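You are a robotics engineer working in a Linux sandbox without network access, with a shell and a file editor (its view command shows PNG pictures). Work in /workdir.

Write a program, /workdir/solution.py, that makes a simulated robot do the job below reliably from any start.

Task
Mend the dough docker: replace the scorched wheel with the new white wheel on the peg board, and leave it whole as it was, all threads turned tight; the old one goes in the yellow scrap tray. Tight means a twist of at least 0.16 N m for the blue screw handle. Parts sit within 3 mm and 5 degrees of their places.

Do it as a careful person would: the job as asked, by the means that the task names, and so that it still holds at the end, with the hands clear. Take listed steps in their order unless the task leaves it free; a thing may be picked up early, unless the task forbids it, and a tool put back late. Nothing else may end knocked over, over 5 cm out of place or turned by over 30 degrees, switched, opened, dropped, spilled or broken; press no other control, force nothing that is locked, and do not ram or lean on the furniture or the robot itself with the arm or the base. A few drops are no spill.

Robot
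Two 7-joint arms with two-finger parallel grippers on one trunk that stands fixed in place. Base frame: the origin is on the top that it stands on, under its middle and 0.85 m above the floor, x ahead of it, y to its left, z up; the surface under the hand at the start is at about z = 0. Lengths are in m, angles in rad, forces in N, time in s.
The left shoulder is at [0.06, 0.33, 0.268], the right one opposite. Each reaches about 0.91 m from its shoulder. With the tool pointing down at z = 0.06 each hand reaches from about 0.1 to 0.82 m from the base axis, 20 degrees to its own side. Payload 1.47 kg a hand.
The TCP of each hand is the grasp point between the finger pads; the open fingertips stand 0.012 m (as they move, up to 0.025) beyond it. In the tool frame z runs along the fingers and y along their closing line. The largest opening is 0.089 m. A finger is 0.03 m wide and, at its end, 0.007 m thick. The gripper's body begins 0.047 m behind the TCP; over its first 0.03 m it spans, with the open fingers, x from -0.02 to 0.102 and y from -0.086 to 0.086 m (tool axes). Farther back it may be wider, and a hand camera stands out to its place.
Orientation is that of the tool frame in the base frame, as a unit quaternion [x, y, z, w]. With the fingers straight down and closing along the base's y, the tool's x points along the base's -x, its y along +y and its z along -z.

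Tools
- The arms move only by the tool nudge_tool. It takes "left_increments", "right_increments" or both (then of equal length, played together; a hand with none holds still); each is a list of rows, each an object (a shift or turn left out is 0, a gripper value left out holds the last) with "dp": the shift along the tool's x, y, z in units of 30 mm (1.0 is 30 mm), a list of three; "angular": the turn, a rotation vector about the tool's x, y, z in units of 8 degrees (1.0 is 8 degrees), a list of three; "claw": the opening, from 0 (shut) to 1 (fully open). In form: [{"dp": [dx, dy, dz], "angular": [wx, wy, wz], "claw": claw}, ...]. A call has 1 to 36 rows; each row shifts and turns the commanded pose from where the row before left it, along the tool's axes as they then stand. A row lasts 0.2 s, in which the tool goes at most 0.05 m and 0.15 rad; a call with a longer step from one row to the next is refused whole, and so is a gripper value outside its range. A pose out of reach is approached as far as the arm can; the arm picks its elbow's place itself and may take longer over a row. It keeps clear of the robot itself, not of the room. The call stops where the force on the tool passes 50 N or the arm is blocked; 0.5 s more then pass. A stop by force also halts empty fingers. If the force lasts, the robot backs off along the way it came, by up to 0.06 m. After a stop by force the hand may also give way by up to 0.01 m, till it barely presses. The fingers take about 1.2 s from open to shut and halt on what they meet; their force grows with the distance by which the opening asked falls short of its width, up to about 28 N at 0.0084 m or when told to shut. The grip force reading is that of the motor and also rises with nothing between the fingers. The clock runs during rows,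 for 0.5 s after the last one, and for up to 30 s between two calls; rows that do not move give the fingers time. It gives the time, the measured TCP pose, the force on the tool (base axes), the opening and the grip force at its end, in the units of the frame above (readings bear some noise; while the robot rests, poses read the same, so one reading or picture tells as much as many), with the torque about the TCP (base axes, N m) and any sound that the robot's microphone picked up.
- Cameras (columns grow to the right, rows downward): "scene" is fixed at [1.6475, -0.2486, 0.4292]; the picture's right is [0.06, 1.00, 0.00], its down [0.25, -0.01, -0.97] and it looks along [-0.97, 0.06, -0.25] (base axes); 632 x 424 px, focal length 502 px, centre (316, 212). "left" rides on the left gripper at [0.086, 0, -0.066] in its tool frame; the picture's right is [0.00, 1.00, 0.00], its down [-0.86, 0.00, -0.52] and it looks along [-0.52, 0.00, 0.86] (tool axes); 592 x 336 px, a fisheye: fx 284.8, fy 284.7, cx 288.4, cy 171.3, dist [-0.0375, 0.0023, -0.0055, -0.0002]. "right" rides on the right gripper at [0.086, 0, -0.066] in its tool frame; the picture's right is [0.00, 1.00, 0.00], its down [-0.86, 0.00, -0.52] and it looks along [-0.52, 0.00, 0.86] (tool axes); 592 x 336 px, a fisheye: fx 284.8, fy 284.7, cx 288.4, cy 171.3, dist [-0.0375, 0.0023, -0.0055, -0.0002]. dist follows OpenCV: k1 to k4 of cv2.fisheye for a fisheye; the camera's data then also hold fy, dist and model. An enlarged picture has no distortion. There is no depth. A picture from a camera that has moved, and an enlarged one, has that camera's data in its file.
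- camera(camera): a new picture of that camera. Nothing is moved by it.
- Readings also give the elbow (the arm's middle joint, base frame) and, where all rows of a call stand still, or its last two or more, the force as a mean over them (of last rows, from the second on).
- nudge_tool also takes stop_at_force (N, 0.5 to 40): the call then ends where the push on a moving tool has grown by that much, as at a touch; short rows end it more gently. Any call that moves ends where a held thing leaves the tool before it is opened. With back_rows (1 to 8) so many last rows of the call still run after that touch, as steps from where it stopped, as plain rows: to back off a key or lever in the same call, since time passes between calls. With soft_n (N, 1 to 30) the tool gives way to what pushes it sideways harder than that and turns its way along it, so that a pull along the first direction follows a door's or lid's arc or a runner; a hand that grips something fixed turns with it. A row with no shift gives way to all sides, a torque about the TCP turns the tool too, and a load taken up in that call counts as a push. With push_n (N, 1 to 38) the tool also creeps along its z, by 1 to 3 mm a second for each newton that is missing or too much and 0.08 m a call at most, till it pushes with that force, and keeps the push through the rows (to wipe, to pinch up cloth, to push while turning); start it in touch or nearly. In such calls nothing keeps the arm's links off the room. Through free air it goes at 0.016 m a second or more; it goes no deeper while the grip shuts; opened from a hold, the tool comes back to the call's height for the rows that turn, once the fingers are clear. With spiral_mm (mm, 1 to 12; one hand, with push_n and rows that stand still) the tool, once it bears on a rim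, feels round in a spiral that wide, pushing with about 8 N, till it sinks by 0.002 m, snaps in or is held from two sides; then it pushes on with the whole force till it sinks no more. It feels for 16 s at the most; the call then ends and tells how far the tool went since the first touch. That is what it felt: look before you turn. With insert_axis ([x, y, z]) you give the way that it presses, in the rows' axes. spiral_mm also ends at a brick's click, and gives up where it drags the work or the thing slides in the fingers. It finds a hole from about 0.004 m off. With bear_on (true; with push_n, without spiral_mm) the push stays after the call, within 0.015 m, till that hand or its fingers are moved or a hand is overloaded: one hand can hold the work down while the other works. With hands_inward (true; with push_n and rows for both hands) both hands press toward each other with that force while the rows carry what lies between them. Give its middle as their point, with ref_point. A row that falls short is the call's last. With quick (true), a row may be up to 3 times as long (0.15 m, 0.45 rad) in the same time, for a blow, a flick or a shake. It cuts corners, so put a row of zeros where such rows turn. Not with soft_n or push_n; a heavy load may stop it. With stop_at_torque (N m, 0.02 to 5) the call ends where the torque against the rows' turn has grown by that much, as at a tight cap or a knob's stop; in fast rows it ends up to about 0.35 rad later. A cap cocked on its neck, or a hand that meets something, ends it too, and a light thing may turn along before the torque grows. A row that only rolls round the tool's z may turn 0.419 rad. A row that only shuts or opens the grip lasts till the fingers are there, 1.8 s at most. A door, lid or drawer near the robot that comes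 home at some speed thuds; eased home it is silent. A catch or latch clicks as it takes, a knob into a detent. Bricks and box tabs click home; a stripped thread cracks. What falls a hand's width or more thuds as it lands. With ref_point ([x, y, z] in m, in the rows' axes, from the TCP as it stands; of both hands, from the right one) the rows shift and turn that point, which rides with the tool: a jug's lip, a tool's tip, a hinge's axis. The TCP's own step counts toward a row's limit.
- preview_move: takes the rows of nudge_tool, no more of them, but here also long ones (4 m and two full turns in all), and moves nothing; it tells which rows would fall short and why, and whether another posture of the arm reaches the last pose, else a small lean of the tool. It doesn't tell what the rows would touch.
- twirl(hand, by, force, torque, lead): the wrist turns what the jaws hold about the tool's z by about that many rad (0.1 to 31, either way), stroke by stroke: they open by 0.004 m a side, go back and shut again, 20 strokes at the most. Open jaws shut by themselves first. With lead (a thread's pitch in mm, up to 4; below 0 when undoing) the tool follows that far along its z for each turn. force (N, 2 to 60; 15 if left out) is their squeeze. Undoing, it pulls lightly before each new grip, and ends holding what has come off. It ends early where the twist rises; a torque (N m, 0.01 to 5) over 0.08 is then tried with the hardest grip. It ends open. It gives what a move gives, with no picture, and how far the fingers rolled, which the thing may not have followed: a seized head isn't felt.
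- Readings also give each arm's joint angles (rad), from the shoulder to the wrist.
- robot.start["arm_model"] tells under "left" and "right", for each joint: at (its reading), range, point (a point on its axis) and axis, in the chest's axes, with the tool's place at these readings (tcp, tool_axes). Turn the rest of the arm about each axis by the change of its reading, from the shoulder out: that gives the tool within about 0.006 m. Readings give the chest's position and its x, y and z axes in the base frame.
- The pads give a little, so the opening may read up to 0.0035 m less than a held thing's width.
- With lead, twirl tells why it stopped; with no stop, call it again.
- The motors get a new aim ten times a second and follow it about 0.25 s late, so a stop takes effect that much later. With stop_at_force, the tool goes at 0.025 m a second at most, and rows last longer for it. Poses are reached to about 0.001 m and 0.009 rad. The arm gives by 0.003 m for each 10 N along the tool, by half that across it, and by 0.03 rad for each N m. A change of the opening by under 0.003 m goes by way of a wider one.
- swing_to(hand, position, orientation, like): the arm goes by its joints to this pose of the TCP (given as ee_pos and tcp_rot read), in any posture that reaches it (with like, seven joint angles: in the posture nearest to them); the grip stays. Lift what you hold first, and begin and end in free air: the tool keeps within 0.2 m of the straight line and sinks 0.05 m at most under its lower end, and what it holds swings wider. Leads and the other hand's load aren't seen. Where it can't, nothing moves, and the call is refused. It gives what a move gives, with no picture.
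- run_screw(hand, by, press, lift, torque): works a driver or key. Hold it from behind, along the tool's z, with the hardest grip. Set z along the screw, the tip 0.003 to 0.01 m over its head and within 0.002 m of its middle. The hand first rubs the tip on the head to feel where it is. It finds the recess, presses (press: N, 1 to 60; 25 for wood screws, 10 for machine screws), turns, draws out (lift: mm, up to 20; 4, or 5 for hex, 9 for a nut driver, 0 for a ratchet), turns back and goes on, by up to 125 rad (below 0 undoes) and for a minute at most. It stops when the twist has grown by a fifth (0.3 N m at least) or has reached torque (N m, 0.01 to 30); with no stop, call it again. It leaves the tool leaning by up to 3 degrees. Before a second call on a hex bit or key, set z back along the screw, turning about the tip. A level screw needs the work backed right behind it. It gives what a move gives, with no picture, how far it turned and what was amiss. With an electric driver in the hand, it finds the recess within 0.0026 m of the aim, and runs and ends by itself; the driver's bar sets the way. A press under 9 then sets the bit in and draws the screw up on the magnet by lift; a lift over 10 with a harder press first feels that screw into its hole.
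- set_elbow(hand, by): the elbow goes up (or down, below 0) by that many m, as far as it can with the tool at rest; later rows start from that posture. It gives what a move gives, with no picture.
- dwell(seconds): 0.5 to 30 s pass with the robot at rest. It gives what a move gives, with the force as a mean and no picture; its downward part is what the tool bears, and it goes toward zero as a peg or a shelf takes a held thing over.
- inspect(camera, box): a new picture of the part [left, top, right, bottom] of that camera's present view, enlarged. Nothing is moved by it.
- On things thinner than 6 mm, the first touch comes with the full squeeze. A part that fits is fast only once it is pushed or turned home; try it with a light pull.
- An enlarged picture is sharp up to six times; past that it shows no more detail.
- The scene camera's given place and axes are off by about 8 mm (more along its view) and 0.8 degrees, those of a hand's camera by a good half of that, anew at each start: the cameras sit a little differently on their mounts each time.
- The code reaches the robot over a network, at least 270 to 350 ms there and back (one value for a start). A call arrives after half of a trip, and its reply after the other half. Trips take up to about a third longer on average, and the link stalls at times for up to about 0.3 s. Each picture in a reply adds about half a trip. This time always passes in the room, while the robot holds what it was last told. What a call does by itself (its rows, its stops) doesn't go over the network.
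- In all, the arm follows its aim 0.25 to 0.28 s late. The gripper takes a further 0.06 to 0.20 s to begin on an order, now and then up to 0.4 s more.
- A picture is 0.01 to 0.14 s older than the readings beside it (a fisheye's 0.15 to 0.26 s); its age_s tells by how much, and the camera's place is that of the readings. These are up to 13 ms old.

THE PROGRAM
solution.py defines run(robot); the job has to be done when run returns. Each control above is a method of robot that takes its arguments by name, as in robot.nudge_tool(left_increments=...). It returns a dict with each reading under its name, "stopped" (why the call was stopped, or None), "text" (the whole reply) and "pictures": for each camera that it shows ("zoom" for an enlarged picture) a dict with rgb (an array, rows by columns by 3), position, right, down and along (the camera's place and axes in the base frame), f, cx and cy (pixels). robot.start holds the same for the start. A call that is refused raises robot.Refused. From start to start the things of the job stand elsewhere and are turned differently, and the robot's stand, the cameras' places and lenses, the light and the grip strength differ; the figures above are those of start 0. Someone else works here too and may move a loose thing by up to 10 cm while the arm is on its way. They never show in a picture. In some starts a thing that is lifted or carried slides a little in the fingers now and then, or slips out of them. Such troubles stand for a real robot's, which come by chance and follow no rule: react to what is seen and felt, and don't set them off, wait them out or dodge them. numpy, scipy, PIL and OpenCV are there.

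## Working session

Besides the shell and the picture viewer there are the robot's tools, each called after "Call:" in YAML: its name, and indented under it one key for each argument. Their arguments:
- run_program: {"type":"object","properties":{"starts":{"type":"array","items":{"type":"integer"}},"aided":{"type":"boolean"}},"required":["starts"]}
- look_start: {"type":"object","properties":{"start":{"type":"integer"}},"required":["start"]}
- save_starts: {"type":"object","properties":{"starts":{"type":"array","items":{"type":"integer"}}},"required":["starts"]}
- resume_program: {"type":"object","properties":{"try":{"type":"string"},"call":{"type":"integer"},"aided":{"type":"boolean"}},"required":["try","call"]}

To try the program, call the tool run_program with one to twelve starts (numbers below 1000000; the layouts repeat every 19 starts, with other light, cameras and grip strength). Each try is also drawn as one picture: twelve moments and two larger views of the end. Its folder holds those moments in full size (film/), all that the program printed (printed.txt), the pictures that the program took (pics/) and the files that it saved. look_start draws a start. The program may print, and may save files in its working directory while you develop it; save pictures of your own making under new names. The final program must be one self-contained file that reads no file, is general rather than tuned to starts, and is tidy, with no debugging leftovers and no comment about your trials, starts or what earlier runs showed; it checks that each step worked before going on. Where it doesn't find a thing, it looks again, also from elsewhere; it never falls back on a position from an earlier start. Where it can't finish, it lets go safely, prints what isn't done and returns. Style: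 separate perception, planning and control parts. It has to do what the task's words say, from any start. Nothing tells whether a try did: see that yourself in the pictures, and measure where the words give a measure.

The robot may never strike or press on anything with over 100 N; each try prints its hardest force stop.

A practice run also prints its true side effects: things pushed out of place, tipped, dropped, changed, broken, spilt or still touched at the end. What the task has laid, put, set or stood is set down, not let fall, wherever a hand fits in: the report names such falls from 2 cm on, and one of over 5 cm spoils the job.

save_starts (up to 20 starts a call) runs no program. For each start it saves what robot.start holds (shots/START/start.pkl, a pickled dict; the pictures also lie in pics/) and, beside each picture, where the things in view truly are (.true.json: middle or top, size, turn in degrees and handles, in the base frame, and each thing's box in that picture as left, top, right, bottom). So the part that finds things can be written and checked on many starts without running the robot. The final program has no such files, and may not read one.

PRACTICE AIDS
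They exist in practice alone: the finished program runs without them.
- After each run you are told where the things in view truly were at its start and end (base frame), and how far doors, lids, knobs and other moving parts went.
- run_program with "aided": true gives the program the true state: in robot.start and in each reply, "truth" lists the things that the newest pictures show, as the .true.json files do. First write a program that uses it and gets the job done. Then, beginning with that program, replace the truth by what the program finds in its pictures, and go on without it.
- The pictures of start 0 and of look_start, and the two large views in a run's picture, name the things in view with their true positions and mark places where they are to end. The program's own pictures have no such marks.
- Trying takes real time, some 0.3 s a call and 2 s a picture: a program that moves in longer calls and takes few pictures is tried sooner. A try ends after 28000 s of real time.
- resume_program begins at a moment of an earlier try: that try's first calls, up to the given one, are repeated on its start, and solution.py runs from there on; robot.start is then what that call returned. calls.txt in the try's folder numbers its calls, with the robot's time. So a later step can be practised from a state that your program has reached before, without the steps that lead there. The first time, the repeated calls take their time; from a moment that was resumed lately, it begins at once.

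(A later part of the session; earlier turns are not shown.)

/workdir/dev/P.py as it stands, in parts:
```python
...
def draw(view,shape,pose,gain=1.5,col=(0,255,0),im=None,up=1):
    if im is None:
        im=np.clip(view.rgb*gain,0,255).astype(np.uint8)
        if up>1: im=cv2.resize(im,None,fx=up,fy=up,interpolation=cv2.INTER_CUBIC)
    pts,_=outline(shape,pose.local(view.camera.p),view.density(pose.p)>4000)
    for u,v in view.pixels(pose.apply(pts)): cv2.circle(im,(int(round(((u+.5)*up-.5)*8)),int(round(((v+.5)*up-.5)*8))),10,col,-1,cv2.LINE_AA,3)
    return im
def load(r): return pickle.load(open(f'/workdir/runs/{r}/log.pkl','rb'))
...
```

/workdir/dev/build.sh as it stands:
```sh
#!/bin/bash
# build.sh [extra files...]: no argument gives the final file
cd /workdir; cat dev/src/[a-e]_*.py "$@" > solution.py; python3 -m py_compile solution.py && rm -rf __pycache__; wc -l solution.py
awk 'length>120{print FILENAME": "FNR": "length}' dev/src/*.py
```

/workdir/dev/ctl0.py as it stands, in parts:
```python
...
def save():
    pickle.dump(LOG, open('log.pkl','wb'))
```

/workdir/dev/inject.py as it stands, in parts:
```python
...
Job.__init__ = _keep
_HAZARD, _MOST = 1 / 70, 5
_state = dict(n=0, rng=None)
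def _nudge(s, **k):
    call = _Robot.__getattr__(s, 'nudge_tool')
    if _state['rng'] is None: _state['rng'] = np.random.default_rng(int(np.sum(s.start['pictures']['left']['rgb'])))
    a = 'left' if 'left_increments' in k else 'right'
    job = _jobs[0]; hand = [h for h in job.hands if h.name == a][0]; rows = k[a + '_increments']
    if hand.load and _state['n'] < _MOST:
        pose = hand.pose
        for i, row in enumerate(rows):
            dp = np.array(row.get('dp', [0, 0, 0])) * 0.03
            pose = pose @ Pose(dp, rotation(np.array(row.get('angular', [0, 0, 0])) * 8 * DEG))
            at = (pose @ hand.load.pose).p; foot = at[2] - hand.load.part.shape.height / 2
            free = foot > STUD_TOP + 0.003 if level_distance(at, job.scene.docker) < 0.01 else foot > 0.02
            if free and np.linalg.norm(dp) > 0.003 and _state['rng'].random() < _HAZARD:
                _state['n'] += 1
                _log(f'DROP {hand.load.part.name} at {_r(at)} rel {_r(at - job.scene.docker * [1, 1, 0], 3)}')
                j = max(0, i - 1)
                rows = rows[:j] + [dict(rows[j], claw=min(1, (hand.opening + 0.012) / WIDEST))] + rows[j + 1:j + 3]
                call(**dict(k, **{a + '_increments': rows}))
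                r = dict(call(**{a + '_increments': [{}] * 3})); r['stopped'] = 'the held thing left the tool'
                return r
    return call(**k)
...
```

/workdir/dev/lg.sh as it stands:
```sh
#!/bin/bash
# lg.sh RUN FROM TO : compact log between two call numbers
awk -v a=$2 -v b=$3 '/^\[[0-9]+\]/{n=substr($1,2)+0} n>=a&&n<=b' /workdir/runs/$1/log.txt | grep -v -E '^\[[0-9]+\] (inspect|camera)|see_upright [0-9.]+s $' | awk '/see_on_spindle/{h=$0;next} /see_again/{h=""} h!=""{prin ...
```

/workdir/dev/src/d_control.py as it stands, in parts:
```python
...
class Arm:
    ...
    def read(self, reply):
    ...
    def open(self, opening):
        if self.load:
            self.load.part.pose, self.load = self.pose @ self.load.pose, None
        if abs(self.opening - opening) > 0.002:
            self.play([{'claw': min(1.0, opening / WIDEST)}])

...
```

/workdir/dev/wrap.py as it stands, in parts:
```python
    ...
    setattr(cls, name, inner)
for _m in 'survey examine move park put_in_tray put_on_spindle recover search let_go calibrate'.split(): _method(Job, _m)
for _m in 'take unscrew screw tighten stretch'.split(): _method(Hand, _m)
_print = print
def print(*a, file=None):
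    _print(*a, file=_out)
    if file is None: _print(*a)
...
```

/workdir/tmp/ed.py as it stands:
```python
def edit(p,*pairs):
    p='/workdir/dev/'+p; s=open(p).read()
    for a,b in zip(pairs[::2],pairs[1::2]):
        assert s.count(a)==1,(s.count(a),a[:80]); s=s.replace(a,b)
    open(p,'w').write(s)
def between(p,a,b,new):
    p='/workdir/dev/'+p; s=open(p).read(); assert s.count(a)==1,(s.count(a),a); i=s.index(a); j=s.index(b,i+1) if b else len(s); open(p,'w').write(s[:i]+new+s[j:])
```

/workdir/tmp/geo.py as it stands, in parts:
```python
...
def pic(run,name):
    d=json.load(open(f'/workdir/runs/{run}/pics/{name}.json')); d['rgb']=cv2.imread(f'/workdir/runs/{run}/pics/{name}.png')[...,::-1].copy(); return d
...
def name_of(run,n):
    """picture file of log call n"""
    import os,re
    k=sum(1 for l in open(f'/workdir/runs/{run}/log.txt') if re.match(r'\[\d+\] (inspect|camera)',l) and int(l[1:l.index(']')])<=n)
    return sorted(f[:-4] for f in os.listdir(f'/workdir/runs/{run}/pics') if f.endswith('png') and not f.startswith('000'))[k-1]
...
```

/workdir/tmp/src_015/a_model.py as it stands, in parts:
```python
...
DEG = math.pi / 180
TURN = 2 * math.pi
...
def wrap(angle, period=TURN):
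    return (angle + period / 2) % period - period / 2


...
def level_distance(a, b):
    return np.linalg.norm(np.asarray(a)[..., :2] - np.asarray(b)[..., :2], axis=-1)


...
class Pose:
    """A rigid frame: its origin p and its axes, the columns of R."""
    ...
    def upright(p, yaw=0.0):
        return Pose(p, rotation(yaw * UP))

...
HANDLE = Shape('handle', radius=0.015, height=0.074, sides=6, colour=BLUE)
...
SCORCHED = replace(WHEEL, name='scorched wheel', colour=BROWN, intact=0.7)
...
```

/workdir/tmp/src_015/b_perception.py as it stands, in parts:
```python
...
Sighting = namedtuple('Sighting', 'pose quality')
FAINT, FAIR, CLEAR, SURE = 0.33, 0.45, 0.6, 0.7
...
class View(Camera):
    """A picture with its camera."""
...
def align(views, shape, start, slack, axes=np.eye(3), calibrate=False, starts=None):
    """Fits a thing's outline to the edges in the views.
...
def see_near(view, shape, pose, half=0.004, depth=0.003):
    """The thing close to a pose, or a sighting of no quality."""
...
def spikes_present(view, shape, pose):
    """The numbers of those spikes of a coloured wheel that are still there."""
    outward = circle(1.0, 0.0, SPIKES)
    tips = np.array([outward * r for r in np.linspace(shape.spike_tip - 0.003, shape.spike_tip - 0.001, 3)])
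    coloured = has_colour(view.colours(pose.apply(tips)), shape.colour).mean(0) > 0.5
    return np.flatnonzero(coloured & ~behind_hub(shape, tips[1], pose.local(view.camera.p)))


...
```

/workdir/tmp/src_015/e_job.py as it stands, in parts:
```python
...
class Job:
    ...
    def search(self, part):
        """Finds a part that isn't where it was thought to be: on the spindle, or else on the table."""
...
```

```bash
cd /workdir/tmp; cat > t32.py <<'EOF'
import re,glob,numpy as np
rows=[]
for f in sorted(glob.glob('/workdir/runs/01[46]_*/log.txt')):
    L=open(f).read().split('\n')
    cal=[l for l in L if 'calibrated' in l and 'handle' in l][0]
    d=np.array(re.search(r' p (\S+) (\S+)',cal).groups(),float); true=np.round(d/0.00707107)*0.00707107
    o=[]
    for i,l in enumerate(L):
        if l.startswith('== put_on_spindle'):
            seg=[]
            for m in L[i+1:]:
                if m.startswith(('==','Trying')): break
                seg.append(m)
            h=[m for m in seg if 'see_in_hand' in m][-1]; nm=h.split()[2]
            x,y=np.array(re.search(r' p (\S+) (\S+)',h).groups(),float)
            fe=[m for m in seg if 'lower.feel' in m][-1]
            g=re.search(r' p (\S+) (\S+) (\S+) y(\S+) p(\S+)',fe).groups(); p=np.array(g[:2],float); yaw=np.radians(float(g[3]))
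            ex=-np.array([np.cos(yaw),np.sin(yaw)]); ey=np.array([-np.sin(yaw),np.cos(yaw)])
            F=re.search(r' f (\S+) (\S+)',fe).groups()
            o.append(f"{nm[:2]} {x*1e3:4.1f},{y*1e3:4.1f}|{(true-p)@ex*1e3:4.1f},{(true-p)@ey*1e3:4.1f}{'*' if m.startswith('Trying') else ' '}")
            rows.append((x,y,(true-p)@ex,(true-p)@ey))
    print(f[14:17],f[23:25],np.round((d-true)*1e3,1),' '.join(o))
r=np.array(rows)*1e3; print(r.mean(0),r.std(0))
EOF
python3 t32.py
```

```text
014 39 [-0.2 -0.9] wh -0.4,-1.0|-1.3, 0.2  sp -0.8,-1.0|-1.1,-0.2  wh  0.3,-1.0| 0.8,-0.4  co -0.5,-1.0|-0.5,-1.0  ha -1.2,-1.0| 0.3,-1.2 
014 40 [-0.5  0.7] wh  0.7, 0.6|-0.0, 0.8  sp  0.6, 0.6| 0.7, 0.2  wh  1.0, 0.6| 1.3, 0.1  co  0.4, 0.6| 0.2, 0.7  ha -0.2, 0.6|-0.1, 0.6 
014 41 [1.4 2.1] wh -0.7, 0.3|-0.4,-0.4  sp -0.4, 0.3|-0.9, 0.3  wh  0.2, 0.3| 1.1, 1.3  co -0.3, 0.3|-1.0,-0.7  ha -0.2, 0.2|-0.3, 0.8 
014 42 [0.7 0.4] wh -0.4, 0.3| 0.7, 0.5* wh  0.6, 0.3| 1.2, 0.7  sp  0.6, 0.3| 1.4, 0.9  wh  0.1, 0.3| 0.3, 1.4  co  0.2, 0.3| 1.4, 0.8  ha  1.6,-0.1| 0.7,-0.6 
014 43 [-0.8  0.3] wh -0.1, 0.0|-0.8,-0.4  sp -0.3, 0.0|-1.1,-0.6  wh -0.5, 0.0|-1.0,-0.7  co -0.6,-0.0|-0.9,-0.1  ha -1.3,-0.0|-2.5, 0.6 
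014 44 [-0.8 -0.1] wh -0.0, 0.0| 0.0, 0.6  sp -0.0, 0.1|-0.3, 0.5  wh  0.2, 0.1|-0.4,-0.2  co  0.1, 0.1|-0.4, 0.2  ha  0.9, 0.1| 1.9, 0.3 
014 45 [0.9 0.1] wh  4.5, 0.1|-1.2, 0.9* wh -0.5, 0.1|-0.3, 0.9  sp -0.4, 0.1| 0.0, 0.2  wh  0.0, 0.1|-0.8, 0.9  co -1.2, 0.1|-0.2, 1.7  ha -0.5, 0.0|-0.4,-0.5 
014 46 [ 0.1 -1.1] 
014 47 [-0.4  0.9] wh  1.5, 0.6| 2.4, 0.4  sp  0.8, 0.6| 1.3, 1.6  wh  0.3, 0.6| 1.5,-0.1  co -0.3, 0.6|-1.2,-1.8  ha -0.5, 0.6|-0.7, 1.5 
014 48 [ 0.8 -0.7] wh -0.7,-0.4|-0.7, 1.0  sp -1.2,-0.3|-1.8, 0.8  wh -0.8,-0.4|-1.0, 0.5  co -0.5,-0.4|-0.2, 0.4  ha -1.2,-0.2|-0.3,-1.1 
014 49 [ 1.  -0.1] wh -0.3, 0.1|-0.2, 0.0  sp -0.5, 0.2|-0.7, 2.1  wh -0.5, 0.1|-0.5, 1.0  co -0.1, 0.2|-0.3, 1.0  ha -0.1, 0.2| 0.8,-0.1 
014 50 [-0.8  0.1] wh  1.1, 0.0| 0.5,-0.8  sp  1.3, 0.1|-0.2,-1.2  wh  0.6, 0.1| 0.6,-0.1*
016 46 [-0.  -0.8] wh -0.4,-0.8|-0.1,-0.1  sp -0.8,-0.8|-2.0, 0.7  wh -0.9,-0.8|-2.3, 0.2  co -0.8,-0.8|-1.9, 0.1  ha -2.5,-0.8|-2.3,-0.2 
016 49 [-0.1  3. ] wh -0.1, 0.0|-9.3, 2.6  sp -0.4, 0.1|-8.7,-0.7  wh -0.7, 0.0|-10.1, 3.2  co  0.1, 0.1|-9.8, 0.3  ha  0.7, 0.1|10.0, 5.1 
016 50 [-0.7  0. ] wh  0.3, 0.0| 0.5, 0.2  sp  1.0, 0.1| 0.4,-1.3  wh  0.7, 0.0| 0.3, 0.2  co  0.6, 0.1| 0.6,-0.9  ha  0.8, 0.0| 1.3, 0.6 
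016 51 [0.9 0. ] wh  0.3,-0.3| 0.8, 0.9  sp  0.0,-0.3|-0.8, 0.9  wh -0.7,-0.3|-1.1, 0.5  co -0.5,-0.3|-0.2, 0.1  ha -1.0,-0.3|-1.8,-1.1 
016 52 [-0.4 -0.7] wh -0.4,-0.7|-1.4,-0.3  sp -1.3,-0.7|-2.0,-0.5  wh -1.0,-0.7|-1.9,-0.4  co -0.8,-0.7|-1.9,-0.7  ha -2.0,-0.7|-1.7,-0.3 
016 53 [-0.2 -0.7] wh -0.4,-0.6|-0.0,-0.4  sp -0.3,-0.6|-0.4,-0.4  wh -0.1,-0.6|-0.5,-0.7  co  0.2,-0.6|-0.3,-1.5  ha -1.3,-0.6|-0.9,-0.3 
016 54 [ 0.1 -0.8] wh  0.1,-0.9|-0.3, 0.9  sp  0.1,-0.9|-0.5,-0.5  wh  0.1,-0.9|-0.7, 1.0  co -0.7,-0.9|-0.8, 0.5  ha -1.4,-0.9|-1.1,-1.0 
016 55 [-0.4  0.5] wh  0.4, 0.3| 0.8,-0.1  sp  1.0, 0.3| 1.7,-0.4  wh  0.8, 0.3| 1.7, 0.2  co  0.3, 0.3| 0.7, 1.0  ha  0.7, 0.3| 1.5, 0.2 
016 56 [-0.4  1. ] wh  0.9, 1.3| 1.8, 0.4  sp  1.1, 1.3| 2.4, 2.2  wh  0.4, 1.3| 1.3, 1.9  co  0.7, 1.4| 0.6, 1.5  ha  0.8, 1.3|-0.4, 1.5* ha  0.5, 1.5| 0.6, 1.8 
016 57 [-0.   0.9] wh  1.0,-0.1| 1.1, 0.3  sp -0.2,-0.1|-1.2,-0.1  wh -0.0,-0.1|-0.7,-0.4  co  0.2,-0.1|-1.2, 0.2  ha  0.5,-0.0| 1.5, 0.3 
016 58 [-0.8 -2.4] wh -1.7,-0.9|-2.2,-0.7  sp  0.4,-0.9| 0.7, 3.1* sp  0.2,-0.8|-0.6, 0.9  wh -0.8,-0.9|-1.6, 0.9  co -0.8,-0.9|-1.8,-0.1  ha -2.1,-0.9|-2.8,-1.6 
016 59 [-0.7  0. ] wh -0.7,-0.2|-0.7,-0.3  sp  0.7,-0.2| 0.6,-1.5  wh  0.1,-0.2| 0.2,-1.0  co -0.0,-0.2|-0.2,-0.5  ha -2.2,-0.2|-2.5,-0.4 
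[-0.09316239 -0.07777778 -0.46148396  0.2600276 ] [0.89105013 0.56961692 2.24007055 1.03975951]
```

```bash
cd /workdir; grep -h calibrated runs/01[46]_*/log.txt | grep handle | cut -c1-150; dev/lg.sh 016_start49 8 32; dev/lg.sh 016_start49 60 100
```

```text
    calibrated 12.5s handle q 0.81 p 0.5372 -0.0150 0.2665 tilt 0.1 yaw 14  cam -2.4 -3.5 7.2 0.16 -0.01 -0.08
    calibrated 12.1s handle q 0.82 p 0.6076 0.0573 0.2665 tilt 0.0 yaw 15  cam -1.5 -4.0 -4.5 0.11 0.24 0.15
    calibrated 12.9s handle q 0.09 p 0.4327 0.0233 0.2665 tilt 0.6 yaw -29  cam 5.6 -3.2 10.0 0.29 -0.36 -0.33
    calibrated 9.1s handle q 0.81 p 0.4313 0.0218 0.2665 tilt 0.0 yaw 14  cam 4.6 -4.8 2.1 0.29 0.00 -0.18
    calibrated 11.6s handle q 0.87 p 0.6088 0.0570 0.2665 tilt 0.0 yaw 15  cam -1.7 -2.1 1.1 -0.24 -0.26 -0.11
    calibrated 12.1s handle q 0.84 p 0.4305 0.0215 0.2665 tilt 0.1 yaw 16  cam 3.7 -3.8 9.6 0.52 -0.05 -0.06
    calibrated 12.9s handle q 0.85 p 0.4659 -0.0142 0.2665 tilt 0.0 yaw 15  cam -2.5 -3.1 -2.0 0.32 0.37 0.20
    calibrated 9.6s handle q 0.81 p 0.4322 0.0213 0.2665 tilt 0.1 yaw 15  cam 4.7 -1.8 -3.4 0.15 -0.03 -0.07
    calibrated 11.7s handle q 0.81 p 0.6082 0.0555 0.2665 tilt 0.0 yaw 14  cam 1.1 4.4 -1.5 -0.07 -0.01 -0.05
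    calibrated 11.6s handle q 0.82 p 0.4663 -0.0132 0.2665 tilt 0.1 yaw 15  cam -3.1 1.5 5.3 0.36 0.36 0.09
    calibrated 12.9s handle q 0.83 p 0.6089 0.0559 0.2665 tilt 0.1 yaw 15  cam -2.8 -4.1 -7.3 -0.07 0.13 0.21
    calibrated 10.6s handle q 0.80 p 0.4323 -0.0496 0.2665 tilt 0.0 yaw 16  cam -5.1 -5.9 -4.7 0.26 -0.46 -0.18
    calibrated 12.5s handle q 0.85 p 0.6073 0.0567 0.2665 tilt 0.0 yaw 15  cam -1.0 3.6 -1.5 0.17 0.20 0.13
    calibrated 9.9s handle q 0.76 p 0.6081 0.0558 0.2665 tilt 0.1 yaw 16  cam 1.2 5.1 -0.9 0.18 -0.03 -0.02
    calibrated 9.2s handle q 0.00 p 0.4383 -0.0394 0.2665 tilt 0.0 yaw 0  cam 0.0 0.0 0.0 0.00 0.00 0.00
    calibrated 10.1s handle q 0.81 p 0.4320 -0.0497 0.2665 tilt 0.1 yaw 16  cam -5.1 -6.2 -4.8 0.21 -0.47 -0.11
    calibrated 10.1s handle q 0.84 p 0.6074 0.0566 0.2665 tilt 0.1 yaw 15  cam -1.1 3.9 -1.3 0.26 0.24 0.15
    calibrated 10.2s handle q 0.82 p 0.5383 -0.0141 0.2665 tilt 0.1 yaw 15  cam 1.4 -2.0 -1.0 -0.25 0.17 0.05
    calibrated 9.4s handle q 0.83 p 0.6077 0.0559 0.2665 tilt 0.1 yaw -44  cam -0.5 3.1 -4.0 -0.31 0.23 0.13
    calibrated 9.9s handle q 0.78 p 0.3958 -0.0148 0.2665 tilt 0.1 yaw 16  cam -2.2 2.4 -3.1 0.18 0.17 0.03
    calibrated 10.7s handle q 0.82 p 0.5021 -0.0503 0.2665 tilt 0.1 yaw 15  cam -0.3 1.6 -2.1 0.60 0.37 0.22
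    calibrated 8.6s handle q 0.81 p 0.6077 0.0571 0.2665 tilt 0.1 yaw 16  cam 2.0 1.6 -0.9 0.29 0.14 0.00
    calibrated 10.3s handle q 0.81 p 0.4663 -0.0131 0.2665 tilt 0.1 yaw 15  cam -1.7 1.6 -0.6 -0.03 0.14 0.10
    calibrated 10.4s handle q 0.08 p 0.5374 -0.0132 0.2665 tilt 0.2 yaw -17  cam 0.1 -8.1 13.7 -1.12 -0.25 -0.15
    calibrated 10.6s handle q 0.83 p 0.5368 -0.0143 0.2665 tilt 0.1 yaw 15  cam 0.6 -4.5 9.0 0.26 0.02 0.01
    calibrated 9.7s handle q 0.36 p 0.5366 -0.0165 0.2665 tilt 0.2 yaw -20  cam 1.1 4.1 -0.7 -0.09 0.02 -0.01
    calibrated 7.8s handle q 0.84 p 0.5382 -0.0150 0.2665 tilt 0.0 yaw -45  cam 1.2 1.1 -7.6 -0.39 -0.05 -0.06
    calibrated 9.1s handle q 0.84 p 0.6074 0.0566 0.2665 tilt 0.0 yaw 15  cam 0.0 -1.7 -5.4 0.14 0.35 0.30
9 l survey.measure_docker n6 p .4384 -.0397 .3454 y1 w .0884 f -0.0 0.1 -0.3 tz 0.00  
 calibrated handle q 0.00 p .4383 -.0394 .2665 yaw 0  cam 0.0 0.0 0.0 0.00 0.00 0.00
11 l cross.follow n36 p .4421 -.0428 .3459 y-97 w .0884 f 0.4 -0.2 -0.5 tz -0.01  
12 l cross.follow n3 p .4418 -.0425 .3457 y-89 w .0884 f -0.2 0.1 0.3 tz 0.00  
14 l survey.measure_docker n6 p .4425 -.0419 .3453 y-179 w .0884 f 0.0 0.3 -0.1 tz 0.01  
16 l survey.measure_docker n6 p .4414 -.0427 .3453 y91 w .0884 f -0.1 0.1 -0.1 tz 0.05  
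18 l survey.measure_docker n6 p .4421 -.0424 .3457 y1 w .0884 f -0.0 -0.2 -0.1 tz -0.01  
 calibrated handle q 0.81 p .4320 -.0497 .2665 tilt 0.1 yaw 16  cam -5.1 -6.2 -4.8 0.21 -0.47 -0.11
20 l cross.follow n7 p .3126 -.0003 .4026 y30 p-20 w .0884 f -0.2 0.2 0.2 tz 0.01  
22 l cross.follow n15 p .2256 .0225 .4049 y120 p-21 w .0884 f -0.1 -0.0 -0.1 tz 0.04  
 see_upright ['white wheel q 0.78 p .2944 .0031 .0271 yaw 18 ', 'white wheel q 0.78 p .2944 .0030 .0273 tilt 0.0 yaw 16 ']
== move handle left
== take handle
24 l take.open n1 p .2256 .0225 .4049 y120 p-20 w .0433 f -0.0 -0.1 -0.0 tz 0.00  
25 l cross.follow n9 p .4342 -.0483 .3443 y135 w .0433 f 0.6 0.1 -0.1 tz -0.01  
 see_again handle q 0.92 p .4322 -.0496 .2665 yaw 16 
27 l settle.follow n3 p .4320 -.0490 .3432 y135 w .0433 f -0.2 0.3 0.1 tz 0.01  
28 l take.feel n11 p .4315 -.0513 .2916 y136 w .0433 f -0.5 0.0 0.0 tz 0.00  
29 l settle.follow n3 p .4321 -.0506 .2918 y135 w .0433 f -0.1 0.3 0.2 tz 0.01  
30 l settle.follow n3 p .4329 -.0495 .2916 y135 w .0433 f -0.3 -0.1 -0.2 tz -0.03  
31 l settle.follow n3 p .4317 -.0497 .2926 y135 w .0433 f -0.3 -0.5 0.2 tz 0.05  
32 l settle.follow n3 p .4319 -.0496 .2916 y135 w .0433 f 0.0 0.2 0.3 tz 0.00  
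60 l settle.follow n3 p .4328 -.0495 .2977 y-15 w .0430 f 0.2 -0.2 -0.1 tz -0.01  
61 l regrip.grip n1 p .4327 -.0495 .2977 y-15 w .0257 f 0.0 -0.3 -0.1 tz 0.03  
62 l unscrew.stroke n14 p .4319 -.0506 .2989 y-75 w .0257 f -0.8 -0.5 -0.2 tz -0.01  
63 l regrip.open n1 p .4320 -.0504 .2997 y-75 w .0434 f 0.2 -0.1 -0.5 tz 0.01  
64 l unscrew.regrip n14 p .4327 -.0485 .2982 y-15 w .0434 f -0.4 0.5 0.0 tz -0.03  
65 l settle.follow n3 p .4318 -.0505 .2979 y-15 w .0434 f -0.0 -0.2 -0.1 tz -0.01  
66 l settle.follow n3 p .4316 -.0502 .2994 y-16 w .0434 f 0.0 -0.2 -0.2 tz -0.02  
67 l regrip.grip n1 p .4317 -.0502 .2994 y-16 w .0258 f 0.0 0.1 0.1 tz -0.05  
68 l unscrew.stroke n14 p .4326 -.0498 .3011 y-75 w .0258 f -0.3 0.1 0.4 tz 0.04  
69 l is_held_down.feel n8 p .4307 -.0503 .3082 y-75 w .0258 f -0.1 -0.9 -0.5 tz -0.03  
70 l is_held_down.weight n4 p .4307 -.0503 .3080 y-75 w .0258 f 0.1 -0.1 -0.5 tz 0.00  
71 l take.feel n8 p .4310 -.0508 .3456 y-75 w .0258 f 0.2 -0.3 -1.7 tz -0.03  
== park left left
72 l cross.follow n15 p .2829 -.1489 .1359 y-120 w .0258 f 0.1 -0.2 -1.0 tz 0.00  
 see_in_hand handle q 0.81 p .0002 .0003 .0258 tilt 0.6 yaw 61  slid -0.1 0.3 0.1
 is_bare_round True
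75 l settle.follow n5 p .2788 -.1501 .0906 y-120 p-1 w .0258 f 0.1 0.0 -0.4 tz 0.03  
76 l settle.follow n3 p .2798 -.1506 .0877 y-120 p-1 w .0258 f 0.1 -0.2 -0.7 tz -0.02  
77 l lower.feel n5 p .2784 -.1497 .0674 y-120 p-1 w .0258 f -0.5 0.0 0.4 tz -0.02  
78 l lower.feel n10 p .2787 -.1509 .0633 y-120 p-1 w .0258 f -0.2 -0.3 1.1 tz 0.01 STOP F 
79 l release.open n1 p .2787 -.1508 .0632 y-120 p-1 w .0430 f 0.0 0.2 0.2 tz 0.01  
80 l rise.follow n5 p .2776 -.1504 .1362 y-120 p-1 w .0430 f 0.0 0.0 0.2 tz 0.01  
 see_again handle q 0.91 p .2804 -.1494 .0371 yaw 60 
== move collar left
== take collar
82 l take.open n1 p .2776 -.1503 .1360 y-120 p-1 w .0468 f 0.3 -0.1 0.1 tz 0.02  
83 l cross.follow n14 p .4337 -.0495 .2941 y-120 w .0468 f 0.3 0.0 0.1 tz 0.01  
 see_again collar q 0.74 p .4322 -.0494 .2215 yaw -0 
85 l take.feel n11 p .4316 -.0519 .2465 y-120 w .0468 f 0.4 0.0 0.2 tz -0.02  
86 l settle.follow n3 p .4311 -.0499 .2427 y-120 w .0468 f -0.6 -0.1 -0.3 tz -0.01  
87 l settle.follow n3 p .4324 -.0486 .2414 y-120 w .0468 f 0.2 -0.1 0.2 tz 0.02  
88 l settle.follow n3 p .4326 -.0482 .2418 y-120 w .0468 f 0.2 0.3 0.0 tz 0.00  
89 l settle.follow n3 p .4315 -.0496 .2417 y-120 w .0468 f -0.3 0.2 0.4 tz 0.01  
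90 l take.grip n1 p .4315 -.0496 .2419 y-120 w .0331 f -0.1 -0.1 0.3 tz -0.03  
91 l take.feel n11 p .4308 -.0505 .2937 y-120 w .0331 f 0.0 -0.2 -0.8 tz 0.01  
== park left left
92 l cross.follow n15 p .1891 -.0584 .1020 y-150 w .0331 f -0.1 0.0 -1.4 tz -0.02  
 see_in_hand collar q 0.80 p -.0006 .0001 .0202 tilt 1.7 yaw -30  slid -1.1 0.1 -0.3
 is_bare_round True
95 l settle.follow n5 p .1894 -.0604 .0537 y-150 w .0331 f 0.2 -0.3 -0.8 tz 0.01  
96 l settle.follow n3 p .1907 -.0601 .0515 y-150 w .0331 f 0.4 -0.2 -0.6 tz 0.00  
97 l lower.feel n5 p .1906 -.0600 .0309 y-150 w .0331 f 0.6 0.0 -0.3 tz 0.01  
98 l lower.feel n10 p .1909 -.0600 .0266 y-150 w .0331 f -0.2 0.5 0.4 tz -0.03 STOP F 
99 l release.open n1 p .1909 -.0600 .0265 y-150 w .0470 f -0.4 -0.1 -0.1 tz 0.05  
100 l rise.follow n5 p .1927 -.0592 .1019 y-150 w .0470 f -0.0 0.1 0.1 tz 0.04  
```

```bash
cd /workdir/tmp; cat rec.py; cat > t33.py <<'EOF'
import sys
from rec import *
G={}
for f in sorted(glob.glob('../dev/src/[a-b]_*.py')): exec(compile(open(f).read(),f,'exec'),G)
globals().update({k:v for k,v in G.items() if not k.startswith('__')})
ims=[]
for run in ['014_start41','016_start49','016_start57','016_start58']:
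    nm,n,a,t=[r for r in pickle.load(open(f'/workdir/runs/{run}/rec.pkl','rb')) if r[0]=='calibrated'][0]
    views=[View(pic(run,name_of(run,k)),np.zeros(6)) for k in (n-6,n-4,n-2,n)]
    pose=Pose(*a[2])
    for v in views:
        s=see_near(v,HANDLE,pose,half=0.02,depth=0.021); print(run,round(s.quality,2),np.round(s.pose.p,4),round(s.pose.yaw/DEG%60),round(s.pose.tilt/DEG))
        ims.append(cv2.resize(draw(v,HANDLE,s.pose),(320,320)))
from PIL import Image
Image.fromarray(np.vstack([np.hstack(ims[i:i+4]) for i in range(0,16,4)])).save('a.png')
EOF
python3 t33.py
```

```text
from geo import *
import os
SH={s.name:s for s in (HANDLE,COLLAR,SPACER,WHEEL,SCORCHED,TRAY)}
def recs(run,name,n=None):
    return [(m,a,t) for nm,m,a,t in pickle.load(open(f'/workdir/runs/{run}/rec.pkl','rb')) if nm==name and (n is None or m==n)]
def view(run,n,err): return View(pic(run,name_of(run,n)),err)
014_start41 0.56 [0.4284 0.0191 0.265 ] 41 1
014_start41 0.66 [0.431  0.0264 0.2739] 1 2
014_start41 0.66 [0.4359 0.0245 0.2735] 19 0
014_start41 0.91 [0.4355 0.0176 0.2711] 14 0
016_start49 0.84 [ 0.4389 -0.0572  0.2673] 17 1
016_start49 0.44 [ 0.431 -0.056  0.253] 10 1
016_start49 0.44 [ 0.4243 -0.0389  0.2626] 30 1
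016_start49 0.82 [ 0.4398 -0.043   0.2666] 14 1
016_start57 0.56 [ 0.5376 -0.0137  0.2637] 43 3
016_start57 0.92 [ 0.5372 -0.0136  0.2771] 14 1
016_start57 0.66 [ 0.5375 -0.0142  0.2796] 10 1
016_start57 0.87 [ 0.5362 -0.015   0.2765] 14 1
016_start58 0.66 [ 0.5354 -0.0127  0.2637] 34 3
016_start58 0.84 [ 0.5363 -0.0141  0.2587] 16 2
016_start58 0.49 [ 0.5382 -0.0181  0.2598] 40 0
016_start58 0.5 [ 0.5384 -0.0179  0.2513] 2 1
```

View /workdir/tmp/a.png

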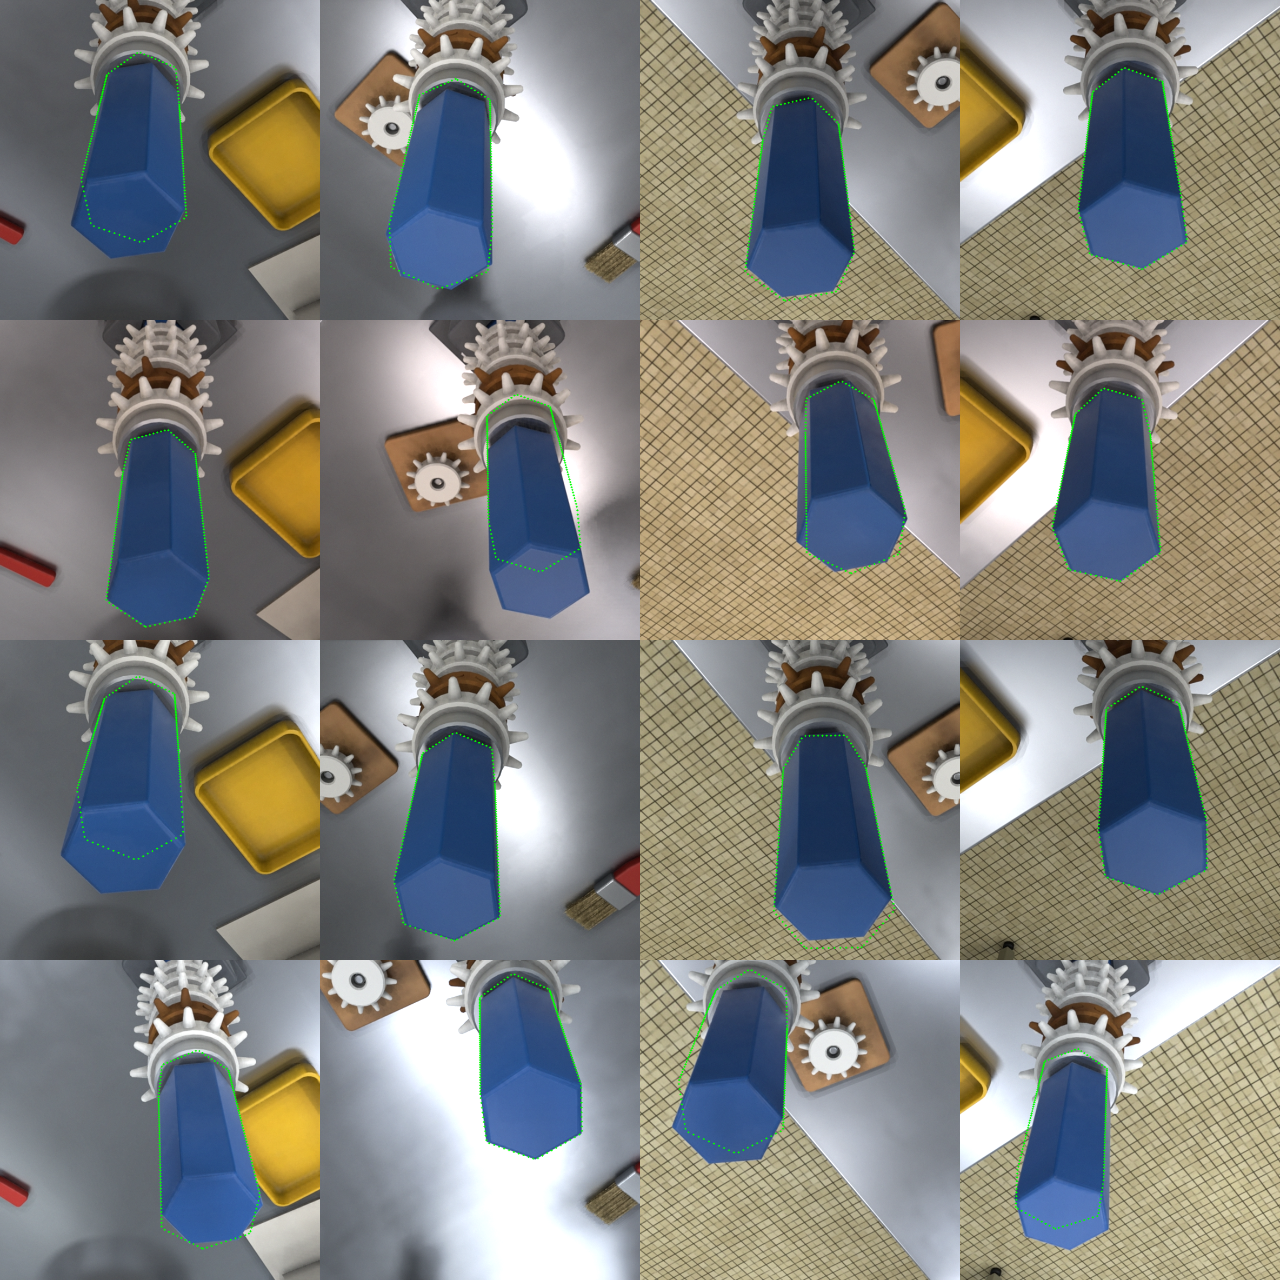

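```bash
cd /workdir/tmp; cat > e.py <<'EOF'
from ed import *
between('src/b_perception.py','def calibrated(','def spikes_present(','''def see_roughly_at(view, shape, pose):
    """The thing up to a few centimetres from a pose. Each search starts where the one before has ended."""
    best = see_near(view, shape, pose, half=0.02, depth=0.021)
    for _ in range(2):
        if best.quality < SURE + 0.07:
            again = see_near(view, shape, Pose.upright(best.pose.p, best.pose.yaw), half=0.008, depth=0.021)
            best = max(best, again, key=lambda sighting: sighting.quality)
    return best


def calibrated(views, shape, pose, slack):
    """Fits the error of the views' camera, and the thing's pose within the slack, from a rough pose."""
    seen = sorted(((see_roughly_at(view, shape, pose), view) for view in views), key=lambda pair: -pair[0].quality)
    kept = [(found.pose, view) for found, view in seen if found.quality > max(FAIR, 0.75 * seen[0][0].quality)]
    if len(kept) < 0.7 * len(views):
        return Sighting(pose, 0.0), views[0].error
    yaw = kept[0][0].yaw if slack[5] else pose.yaw
    starts = [Pose.upright(found.p, yaw + wrap(found.yaw - yaw, shape.period or TURN)) for found, _ in kept]
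    views = [view for _, view in kept]
    return align(views, shape, Pose.upright(pose.p, yaw), slack, calibrate=True, starts=starts), views[0].error


''')
EOF
python3 e.py; cat > t34.py <<'EOF'
import sys
from rec import *
G={}
for f in sorted(glob.glob('../dev/src/[a-b]_*.py')): exec(compile(open(f).read(),f,'exec'),G)
globals().update({k:v for k,v in G.items() if not k.startswith('__')})
seen=[]
_s=G['see_roughly_at']
def sr(*a):
    r=_s(*a); seen.append(f'{r.quality:.2f}/{r.pose.yaw/DEG%60:.0f}'); return r
G['see_roughly_at']=sr
D=np.array([(0.5374,-0.01414),(0.6081,0.05657),(0.4313,0.0212),(0.4667,-0.01414),(0.4313,-0.0495),(0.396,-0.01414),(0.502,-0.0495)])
for run in sorted(os.listdir('/workdir/runs')):
  if run[:3]!=sys.argv[1]: continue
  for nm,n,a,t in [r for r in pickle.load(open(f'/workdir/runs/{run}/rec.pkl','rb')) if r[0]=='calibrated' and r[2][1]=='handle']:
    views=[View(pic(run,name_of(run,k)),np.zeros(6)) for k in (n-6,n-4,n-2,n)]
    seen.clear(); t0=time.time()
    f,e=G['calibrated'](views,HANDLE,Pose(*a[2]),[0.02, 0.02, 0, 0.005, 0.005, 0.2])
    d=D[np.linalg.norm(D-f.pose.p[:2],axis=1).argmin()]
    print(run[-2:],f'{time.time()-t0:.0f}s',' '.join(seen),f'q {f.quality:.2f}',np.round((f.pose.p[:2]-d)*1e3,1),np.round(e[:3]*1e3,1),np.round(e[3:]/DEG,2))
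EOF
(OMP_NUM_THREADS=1 python3 t34.py 014 > m1.txt & OMP_NUM_THREADS=1 python3 t34.py 016 > m2.txt; wait); cat m1.txt m2.txt
```

```text
39 12s 0.84/14 0.96/15 0.86/16 0.91/16 q 0.81 [-0.2 -0.8] [-2.4 -3.5  7.2] [ 0.16 -0.01 -0.08]
40 12s 0.84/17 0.95/15 0.88/15 0.83/12 q 0.82 [-0.5  0.7] [-1.5 -4.  -4.5] [0.11 0.24 0.16]
41 11s 0.84/15 0.91/14 0.84/15 0.91/14 q 0.84 [-0.1  0.7] [ 4.8 -5.   1.7] [ 0.18 -0.03 -0.07]
41 10s 0.81/14 0.91/14 0.83/15 0.91/13 q 0.81 [-0.   0.6] [ 4.6 -4.8  2.1] [ 0.29  0.   -0.18]
42 8s 0.89/16 0.95/14 0.88/14 0.91/15 q 0.87 [0.7 0.5] [-1.7 -2.1  1.1] [-0.24 -0.26 -0.11]
43 9s 0.85/14 0.93/15 0.85/16 0.90/15 q 0.84 [-0.8  0.3] [ 3.7 -3.8  9.6] [ 0.51 -0.05 -0.06]
44 7s 0.84/16 0.92/14 0.84/16 0.90/14 q 0.85 [-0.8 -0.1] [-2.5 -3.1 -2. ] [0.32 0.36 0.2 ]
45 10s 0.87/14 0.92/14 0.73/23 0.82/15 q 0.81 [0.9 0.1] [ 4.7 -1.8 -3.4] [ 0.15 -0.03 -0.07]
46 12s 0.84/16 0.93/15 0.83/16 0.86/14 q 0.81 [ 0.1 -1. ] [ 1.1  4.4 -1.5] [-0.07 -0.01 -0.05]
47 10s 0.87/16 0.93/16 0.82/16 0.91/15 q 0.82 [-0.4  0.9] [-3.1  1.5  5.3] [0.36 0.36 0.09]
48 11s 0.86/17 0.94/15 0.87/14 0.90/14 q 0.83 [ 0.8 -0.6] [-2.8 -4.1 -7.3] [-0.07  0.13  0.22]
49 12s 0.84/18 0.94/15 0.84/16 0.83/14 q 0.82 [ 1.1 -0.2] [-5.2 -5.9 -4.7] [ 0.26 -0.44 -0.18]
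50 9s 0.88/14 0.93/15 0.85/14 0.91/16 q 0.85 [-0.8  0.1] [-1.   3.6 -1.5] [0.17 0.2  0.13]
46 10s 0.85/16 0.93/15 0.84/15 0.88/14 q 0.76 [-0.  -0.8] [ 1.2  5.1 -0.9] [ 0.18 -0.03 -0.02]
49 11s 0.84/17 0.94/15 0.84/16 0.82/14 q 0.81 [ 0.9 -0.3] [-5.2 -6.1 -4.5] [ 0.25 -0.49 -0.11]
49 10s 0.87/17 0.93/15 0.84/14 0.80/17 q 0.83 [ 0.7 -0.2] [-5.  -6.3 -4.7] [ 0.19 -0.5  -0.06]
50 9s 0.87/16 0.92/15 0.86/16 0.91/15 q 0.84 [-0.7  0.1] [-1.1  3.9 -1.3] [0.26 0.24 0.15]
51 8s 0.82/16 0.90/15 0.81/16 0.90/14 q 0.82 [0.9 0. ] [ 1.4 -2.  -1. ] [-0.25  0.17  0.05]
52 8s 0.88/14 0.92/16 0.83/14 0.90/15 q 0.83 [-0.4 -0.7] [-0.5  3.1 -4. ] [-0.31  0.22  0.15]
53 8s 0.88/16 0.90/15 0.77/16 0.80/14 q 0.78 [-0.2 -0.6] [-2.2  2.4 -3.1] [0.18 0.17 0.03]
54 8s 0.87/14 0.92/14 0.81/14 0.90/14 q 0.82 [ 0.1 -0.8] [-0.3  1.6 -2.1] [0.6  0.37 0.22]
55 9s 0.87/17 0.94/16 0.85/14 0.89/16 q 0.81 [-0.4  0.5] [ 2.   1.6 -0.9] [0.29 0.14 0.01]
56 12s 0.82/17 0.94/16 0.80/16 0.85/15 q 0.81 [-0.4  1. ] [-1.7  1.6 -0.6] [-0.03  0.14  0.1 ]
57 11s 0.84/14 0.92/14 0.89/14 0.87/14 q 0.82 [-0.5 -0.1] [ 0.9 -4.   9. ] [ 0.4  -0.07  0.23]
57 11s 0.84/14 0.94/14 0.87/14 0.91/14 q 0.83 [-0.6 -0.2] [ 0.6 -4.5  9. ] [0.26 0.02 0.01]
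58 17s 0.88/15 0.84/16 0.91/15 0.84/14 q 0.79 [ 0.7 -0.8] [ 1.1  1.1 -7.3] [-0.35  0.01 -0.07]
58 11s 0.88/15 0.83/16 0.91/16 0.84/16 q 0.85 [ 0.8 -0.8] [ 1.2  1.1 -7.6] [-0.39 -0.07 -0.03]
59 10s 0.90/16 0.95/15 0.84/14 0.87/16 q 0.84 [-0.7 -0. ] [ 0.  -1.7 -5.4] [0.15 0.35 0.3 ]
```

```bash
cd /workdir/tmp; cat > t35.py <<'EOF'
import sys
from rec import *
G={}
for f in sorted(glob.glob('../dev/src/[a-b]_*.py')): exec(compile(open(f).read(),f,'exec'),G)
globals().update({k:v for k,v in G.items() if not k.startswith('__')})
for run in sorted(os.listdir('/workdir/runs')):
  if run[:3]!=sys.argv[1]: continue
  old=[l for l in open(f'/workdir/runs/{run}/log.txt') if 'calibrated' in l and 'scorched' in l]
  for (nm,n,a,t),o in zip([r for r in pickle.load(open(f'/workdir/runs/{run}/rec.pkl','rb')) if r[0]=='calibrated' and r[2][1]!='handle'],old):
    views=[View(pic(run,name_of(run,n)),np.zeros(6))]
    t0=time.time()
    f,e=G['calibrated'](views,SCORCHED,Pose(*a[2]),np.zeros(6))
    print(run[-2:],f'{time.time()-t0:.0f}s',f'q {f.quality:.2f}',np.round(e[:3]*1e3,1),'| old',o.split(' q ')[1][:4],o.split('cam')[1].split()[:3])
EOF
(OMP_NUM_THREADS=1 python3 t35.py 014 > m1.txt & OMP_NUM_THREADS=1 python3 t35.py 016 > m2.txt; wait); cat m1.txt m2.txt; cd ..; for s in 46 49 50 51 52 53 54 55 56 57 58 59; do echo -n "$s: "; grep -E 'see_(again|in_hand|on_spindle).*' runs/016_start$s/log.txt | grep -v 'q 0.00' | sed -E 's/.*s (.)[a-z ]+ q ([0-9.-]+).*/\2\1/' | sort | head -8 | tr '\n' ' '; echo; done
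```

```text
39 3s q 0.68 [ 0.6 -6.8  4.1] | old 0.68 ['0.6', '-6.8', '4.1']
40 3s q 0.63 [1.7 1.1 2. ] | old 0.63 ['1.7', '1.1', '2.0']
41 2s q 0.68 [ 2.7 -2.9  0.1] | old 0.68 ['2.7', '-2.9', '0.1']
42 2s q 0.69 [-3.2  1.4 -8. ] | old 0.69 ['-3.2', '1.4', '-8.0']
43 2s q 0.69 [-1.6 -3.1 11.9] | old 0.69 ['-1.6', '-3.1', '11.9']
44 3s q 0.74 [-0.7 -3.2  4.6] | old 0.74 ['-0.7', '-3.2', '4.6']
45 3s q 0.69 [ 3.9  3.4 -2.3] | old 0.69 ['3.9', '3.4', '-2.3']
46 3s q 0.60 [2.1 1.5 4.7] | old 0.60 ['2.1', '1.5', '4.7']
47 3s q 0.75 [-2.6 -0.8  3.5] | old 0.55 ['-2.4', '0.2', '8.7']
48 3s q 0.60 [ 4.  -0.5  8.3] | old 0.60 ['4.0', '-0.5', '8.3']
49 3s q 0.58 [ 5.4  4.3 -8.4] | old 0.58 ['5.3', '4.3', '-8.4']
50 3s q 0.65 [-2.  -1.4  2.8] | old 0.65 ['-2.0', '-1.4', '2.8']
46 3s q 0.59 [1.9 1.1 5.4] | old 0.59 ['1.9', '1.1', '5.4']
49 2s q 0.62 [ 1.4  0.4 -6.7] | old 0.62 ['1.4', '0.4', '-6.7']
50 3s q 0.65 [-2.3 -1.9  4.1] | old 0.65 ['-2.3', '-1.9', '4.1']
51 3s q 0.67 [-3.9  0.8  4. ] | old 0.54 ['-3.6', '1.0', '7.6']
52 2s q 0.65 [-0.8  3.8  3.2] | old 0.65 ['-0.8', '3.7', '3.2']
53 2s q 0.71 [-5.1  0.6  0.8] | old 0.71 ['-5.1', '0.6', '0.8']
54 1s q 0.79 [-0.2  0.9 -4.3] | old 0.79 ['-0.2', '0.9', '-4.3']
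55 3s q 0.59 [-0.4  1.5  5.6] | old 0.59 ['-0.4', '1.5', '5.6']
56 3s q 0.69 [ 4.8 -7.2 -8.7] | old 0.69 ['4.8', '-7.2', '-8.7']
57 3s q 0.69 [ 1.8  0.4 -9.6] | old 0.69 ['1.8', '0.4', '-9.6']
58 3s q 0.67 [1.1 3.6 4.8] | old 0.67 ['1.1', '3.6', '4.8']
59 3s q 0.60 [-5.4 -2.7  4.1] | old 0.60 ['-5.4', '-2.7', '4.1']
46: 0.58s 0.58s 0.59c 0.59c 0.64w 0.65s 0.65w 0.65w 
49: 0.63s 0.66w 0.67w 0.67w 0.68w 0.68w 0.69w 0.69w 
50: 0.65c 0.65c 0.65w 0.69s 0.69s 0.69w 0.69w 0.69w 
51: 0.60s 0.65c 0.65c 0.67w 0.67w 0.68s 0.68s 0.68w 
52: 0.63s 0.63s 0.66c 0.66c 0.67w 0.67w 0.68w 0.68w 
53: 0.62w 0.62w 0.63s 0.64w 0.64w 0.65w 0.66w 0.66w 
54: 0.65w 0.65w 0.65w 0.65w 0.65w 0.66w 0.69w 0.69w 
55: 0.59c 0.59c 0.64s 0.64s 0.64w 0.66w 0.66w 0.68s 
56: 0.62s 0.63w 0.63w 0.64w 0.64w 0.64w 0.66w 0.67w 
57: 0.61s 0.63c 0.63c 0.68w 0.68w 0.69w 0.70w 0.70w 
58: 0.64c 0.64c 0.66s 0.69s 0.69s 0.69w 0.70w 0.71w 
59: 0.62s 0.62s 0.67s 0.67w 0.67w 0.67w 0.67w 0.69w 
```

```bash
cd /workdir; python3 - <<'EOF'
p='dev/inject.py'; s=open(p).read()
s=s.replace("_HAZARD, _MOST = 1 / 70, 5","_HAZARD, _MOST = 1 / 150, 4")
s=s.replace("            if free and np.linalg.norm(dp) > 0.003 and _state['rng'].random() < _HAZARD:\n",
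"""            if 'near' not in _state: _state['near'] = _state['rng'].uniform(0.015, 0.075)
            aimed = hand.load.part.shape is SCORCHED and level_distance(at, job.scene.tray.p) < _state['near']
            if aimed: _state['near'] = 0
            if free and np.linalg.norm(dp) > 0.003 and (aimed or _state['rng'].random() < _HAZARD):
""")
open(p,'w').write(s)
p='dev/wrap.py'; s=open(p).read()
s=s.replace("search let_go calibrate'","search let_go calibrate make_room'").replace("tighten stretch'","tighten stretch drag'")
open(p,'w').write(s)
EOF
dev/build.sh dev/wrap.py dev/inject.py
```

```text
1983 solution.py
```

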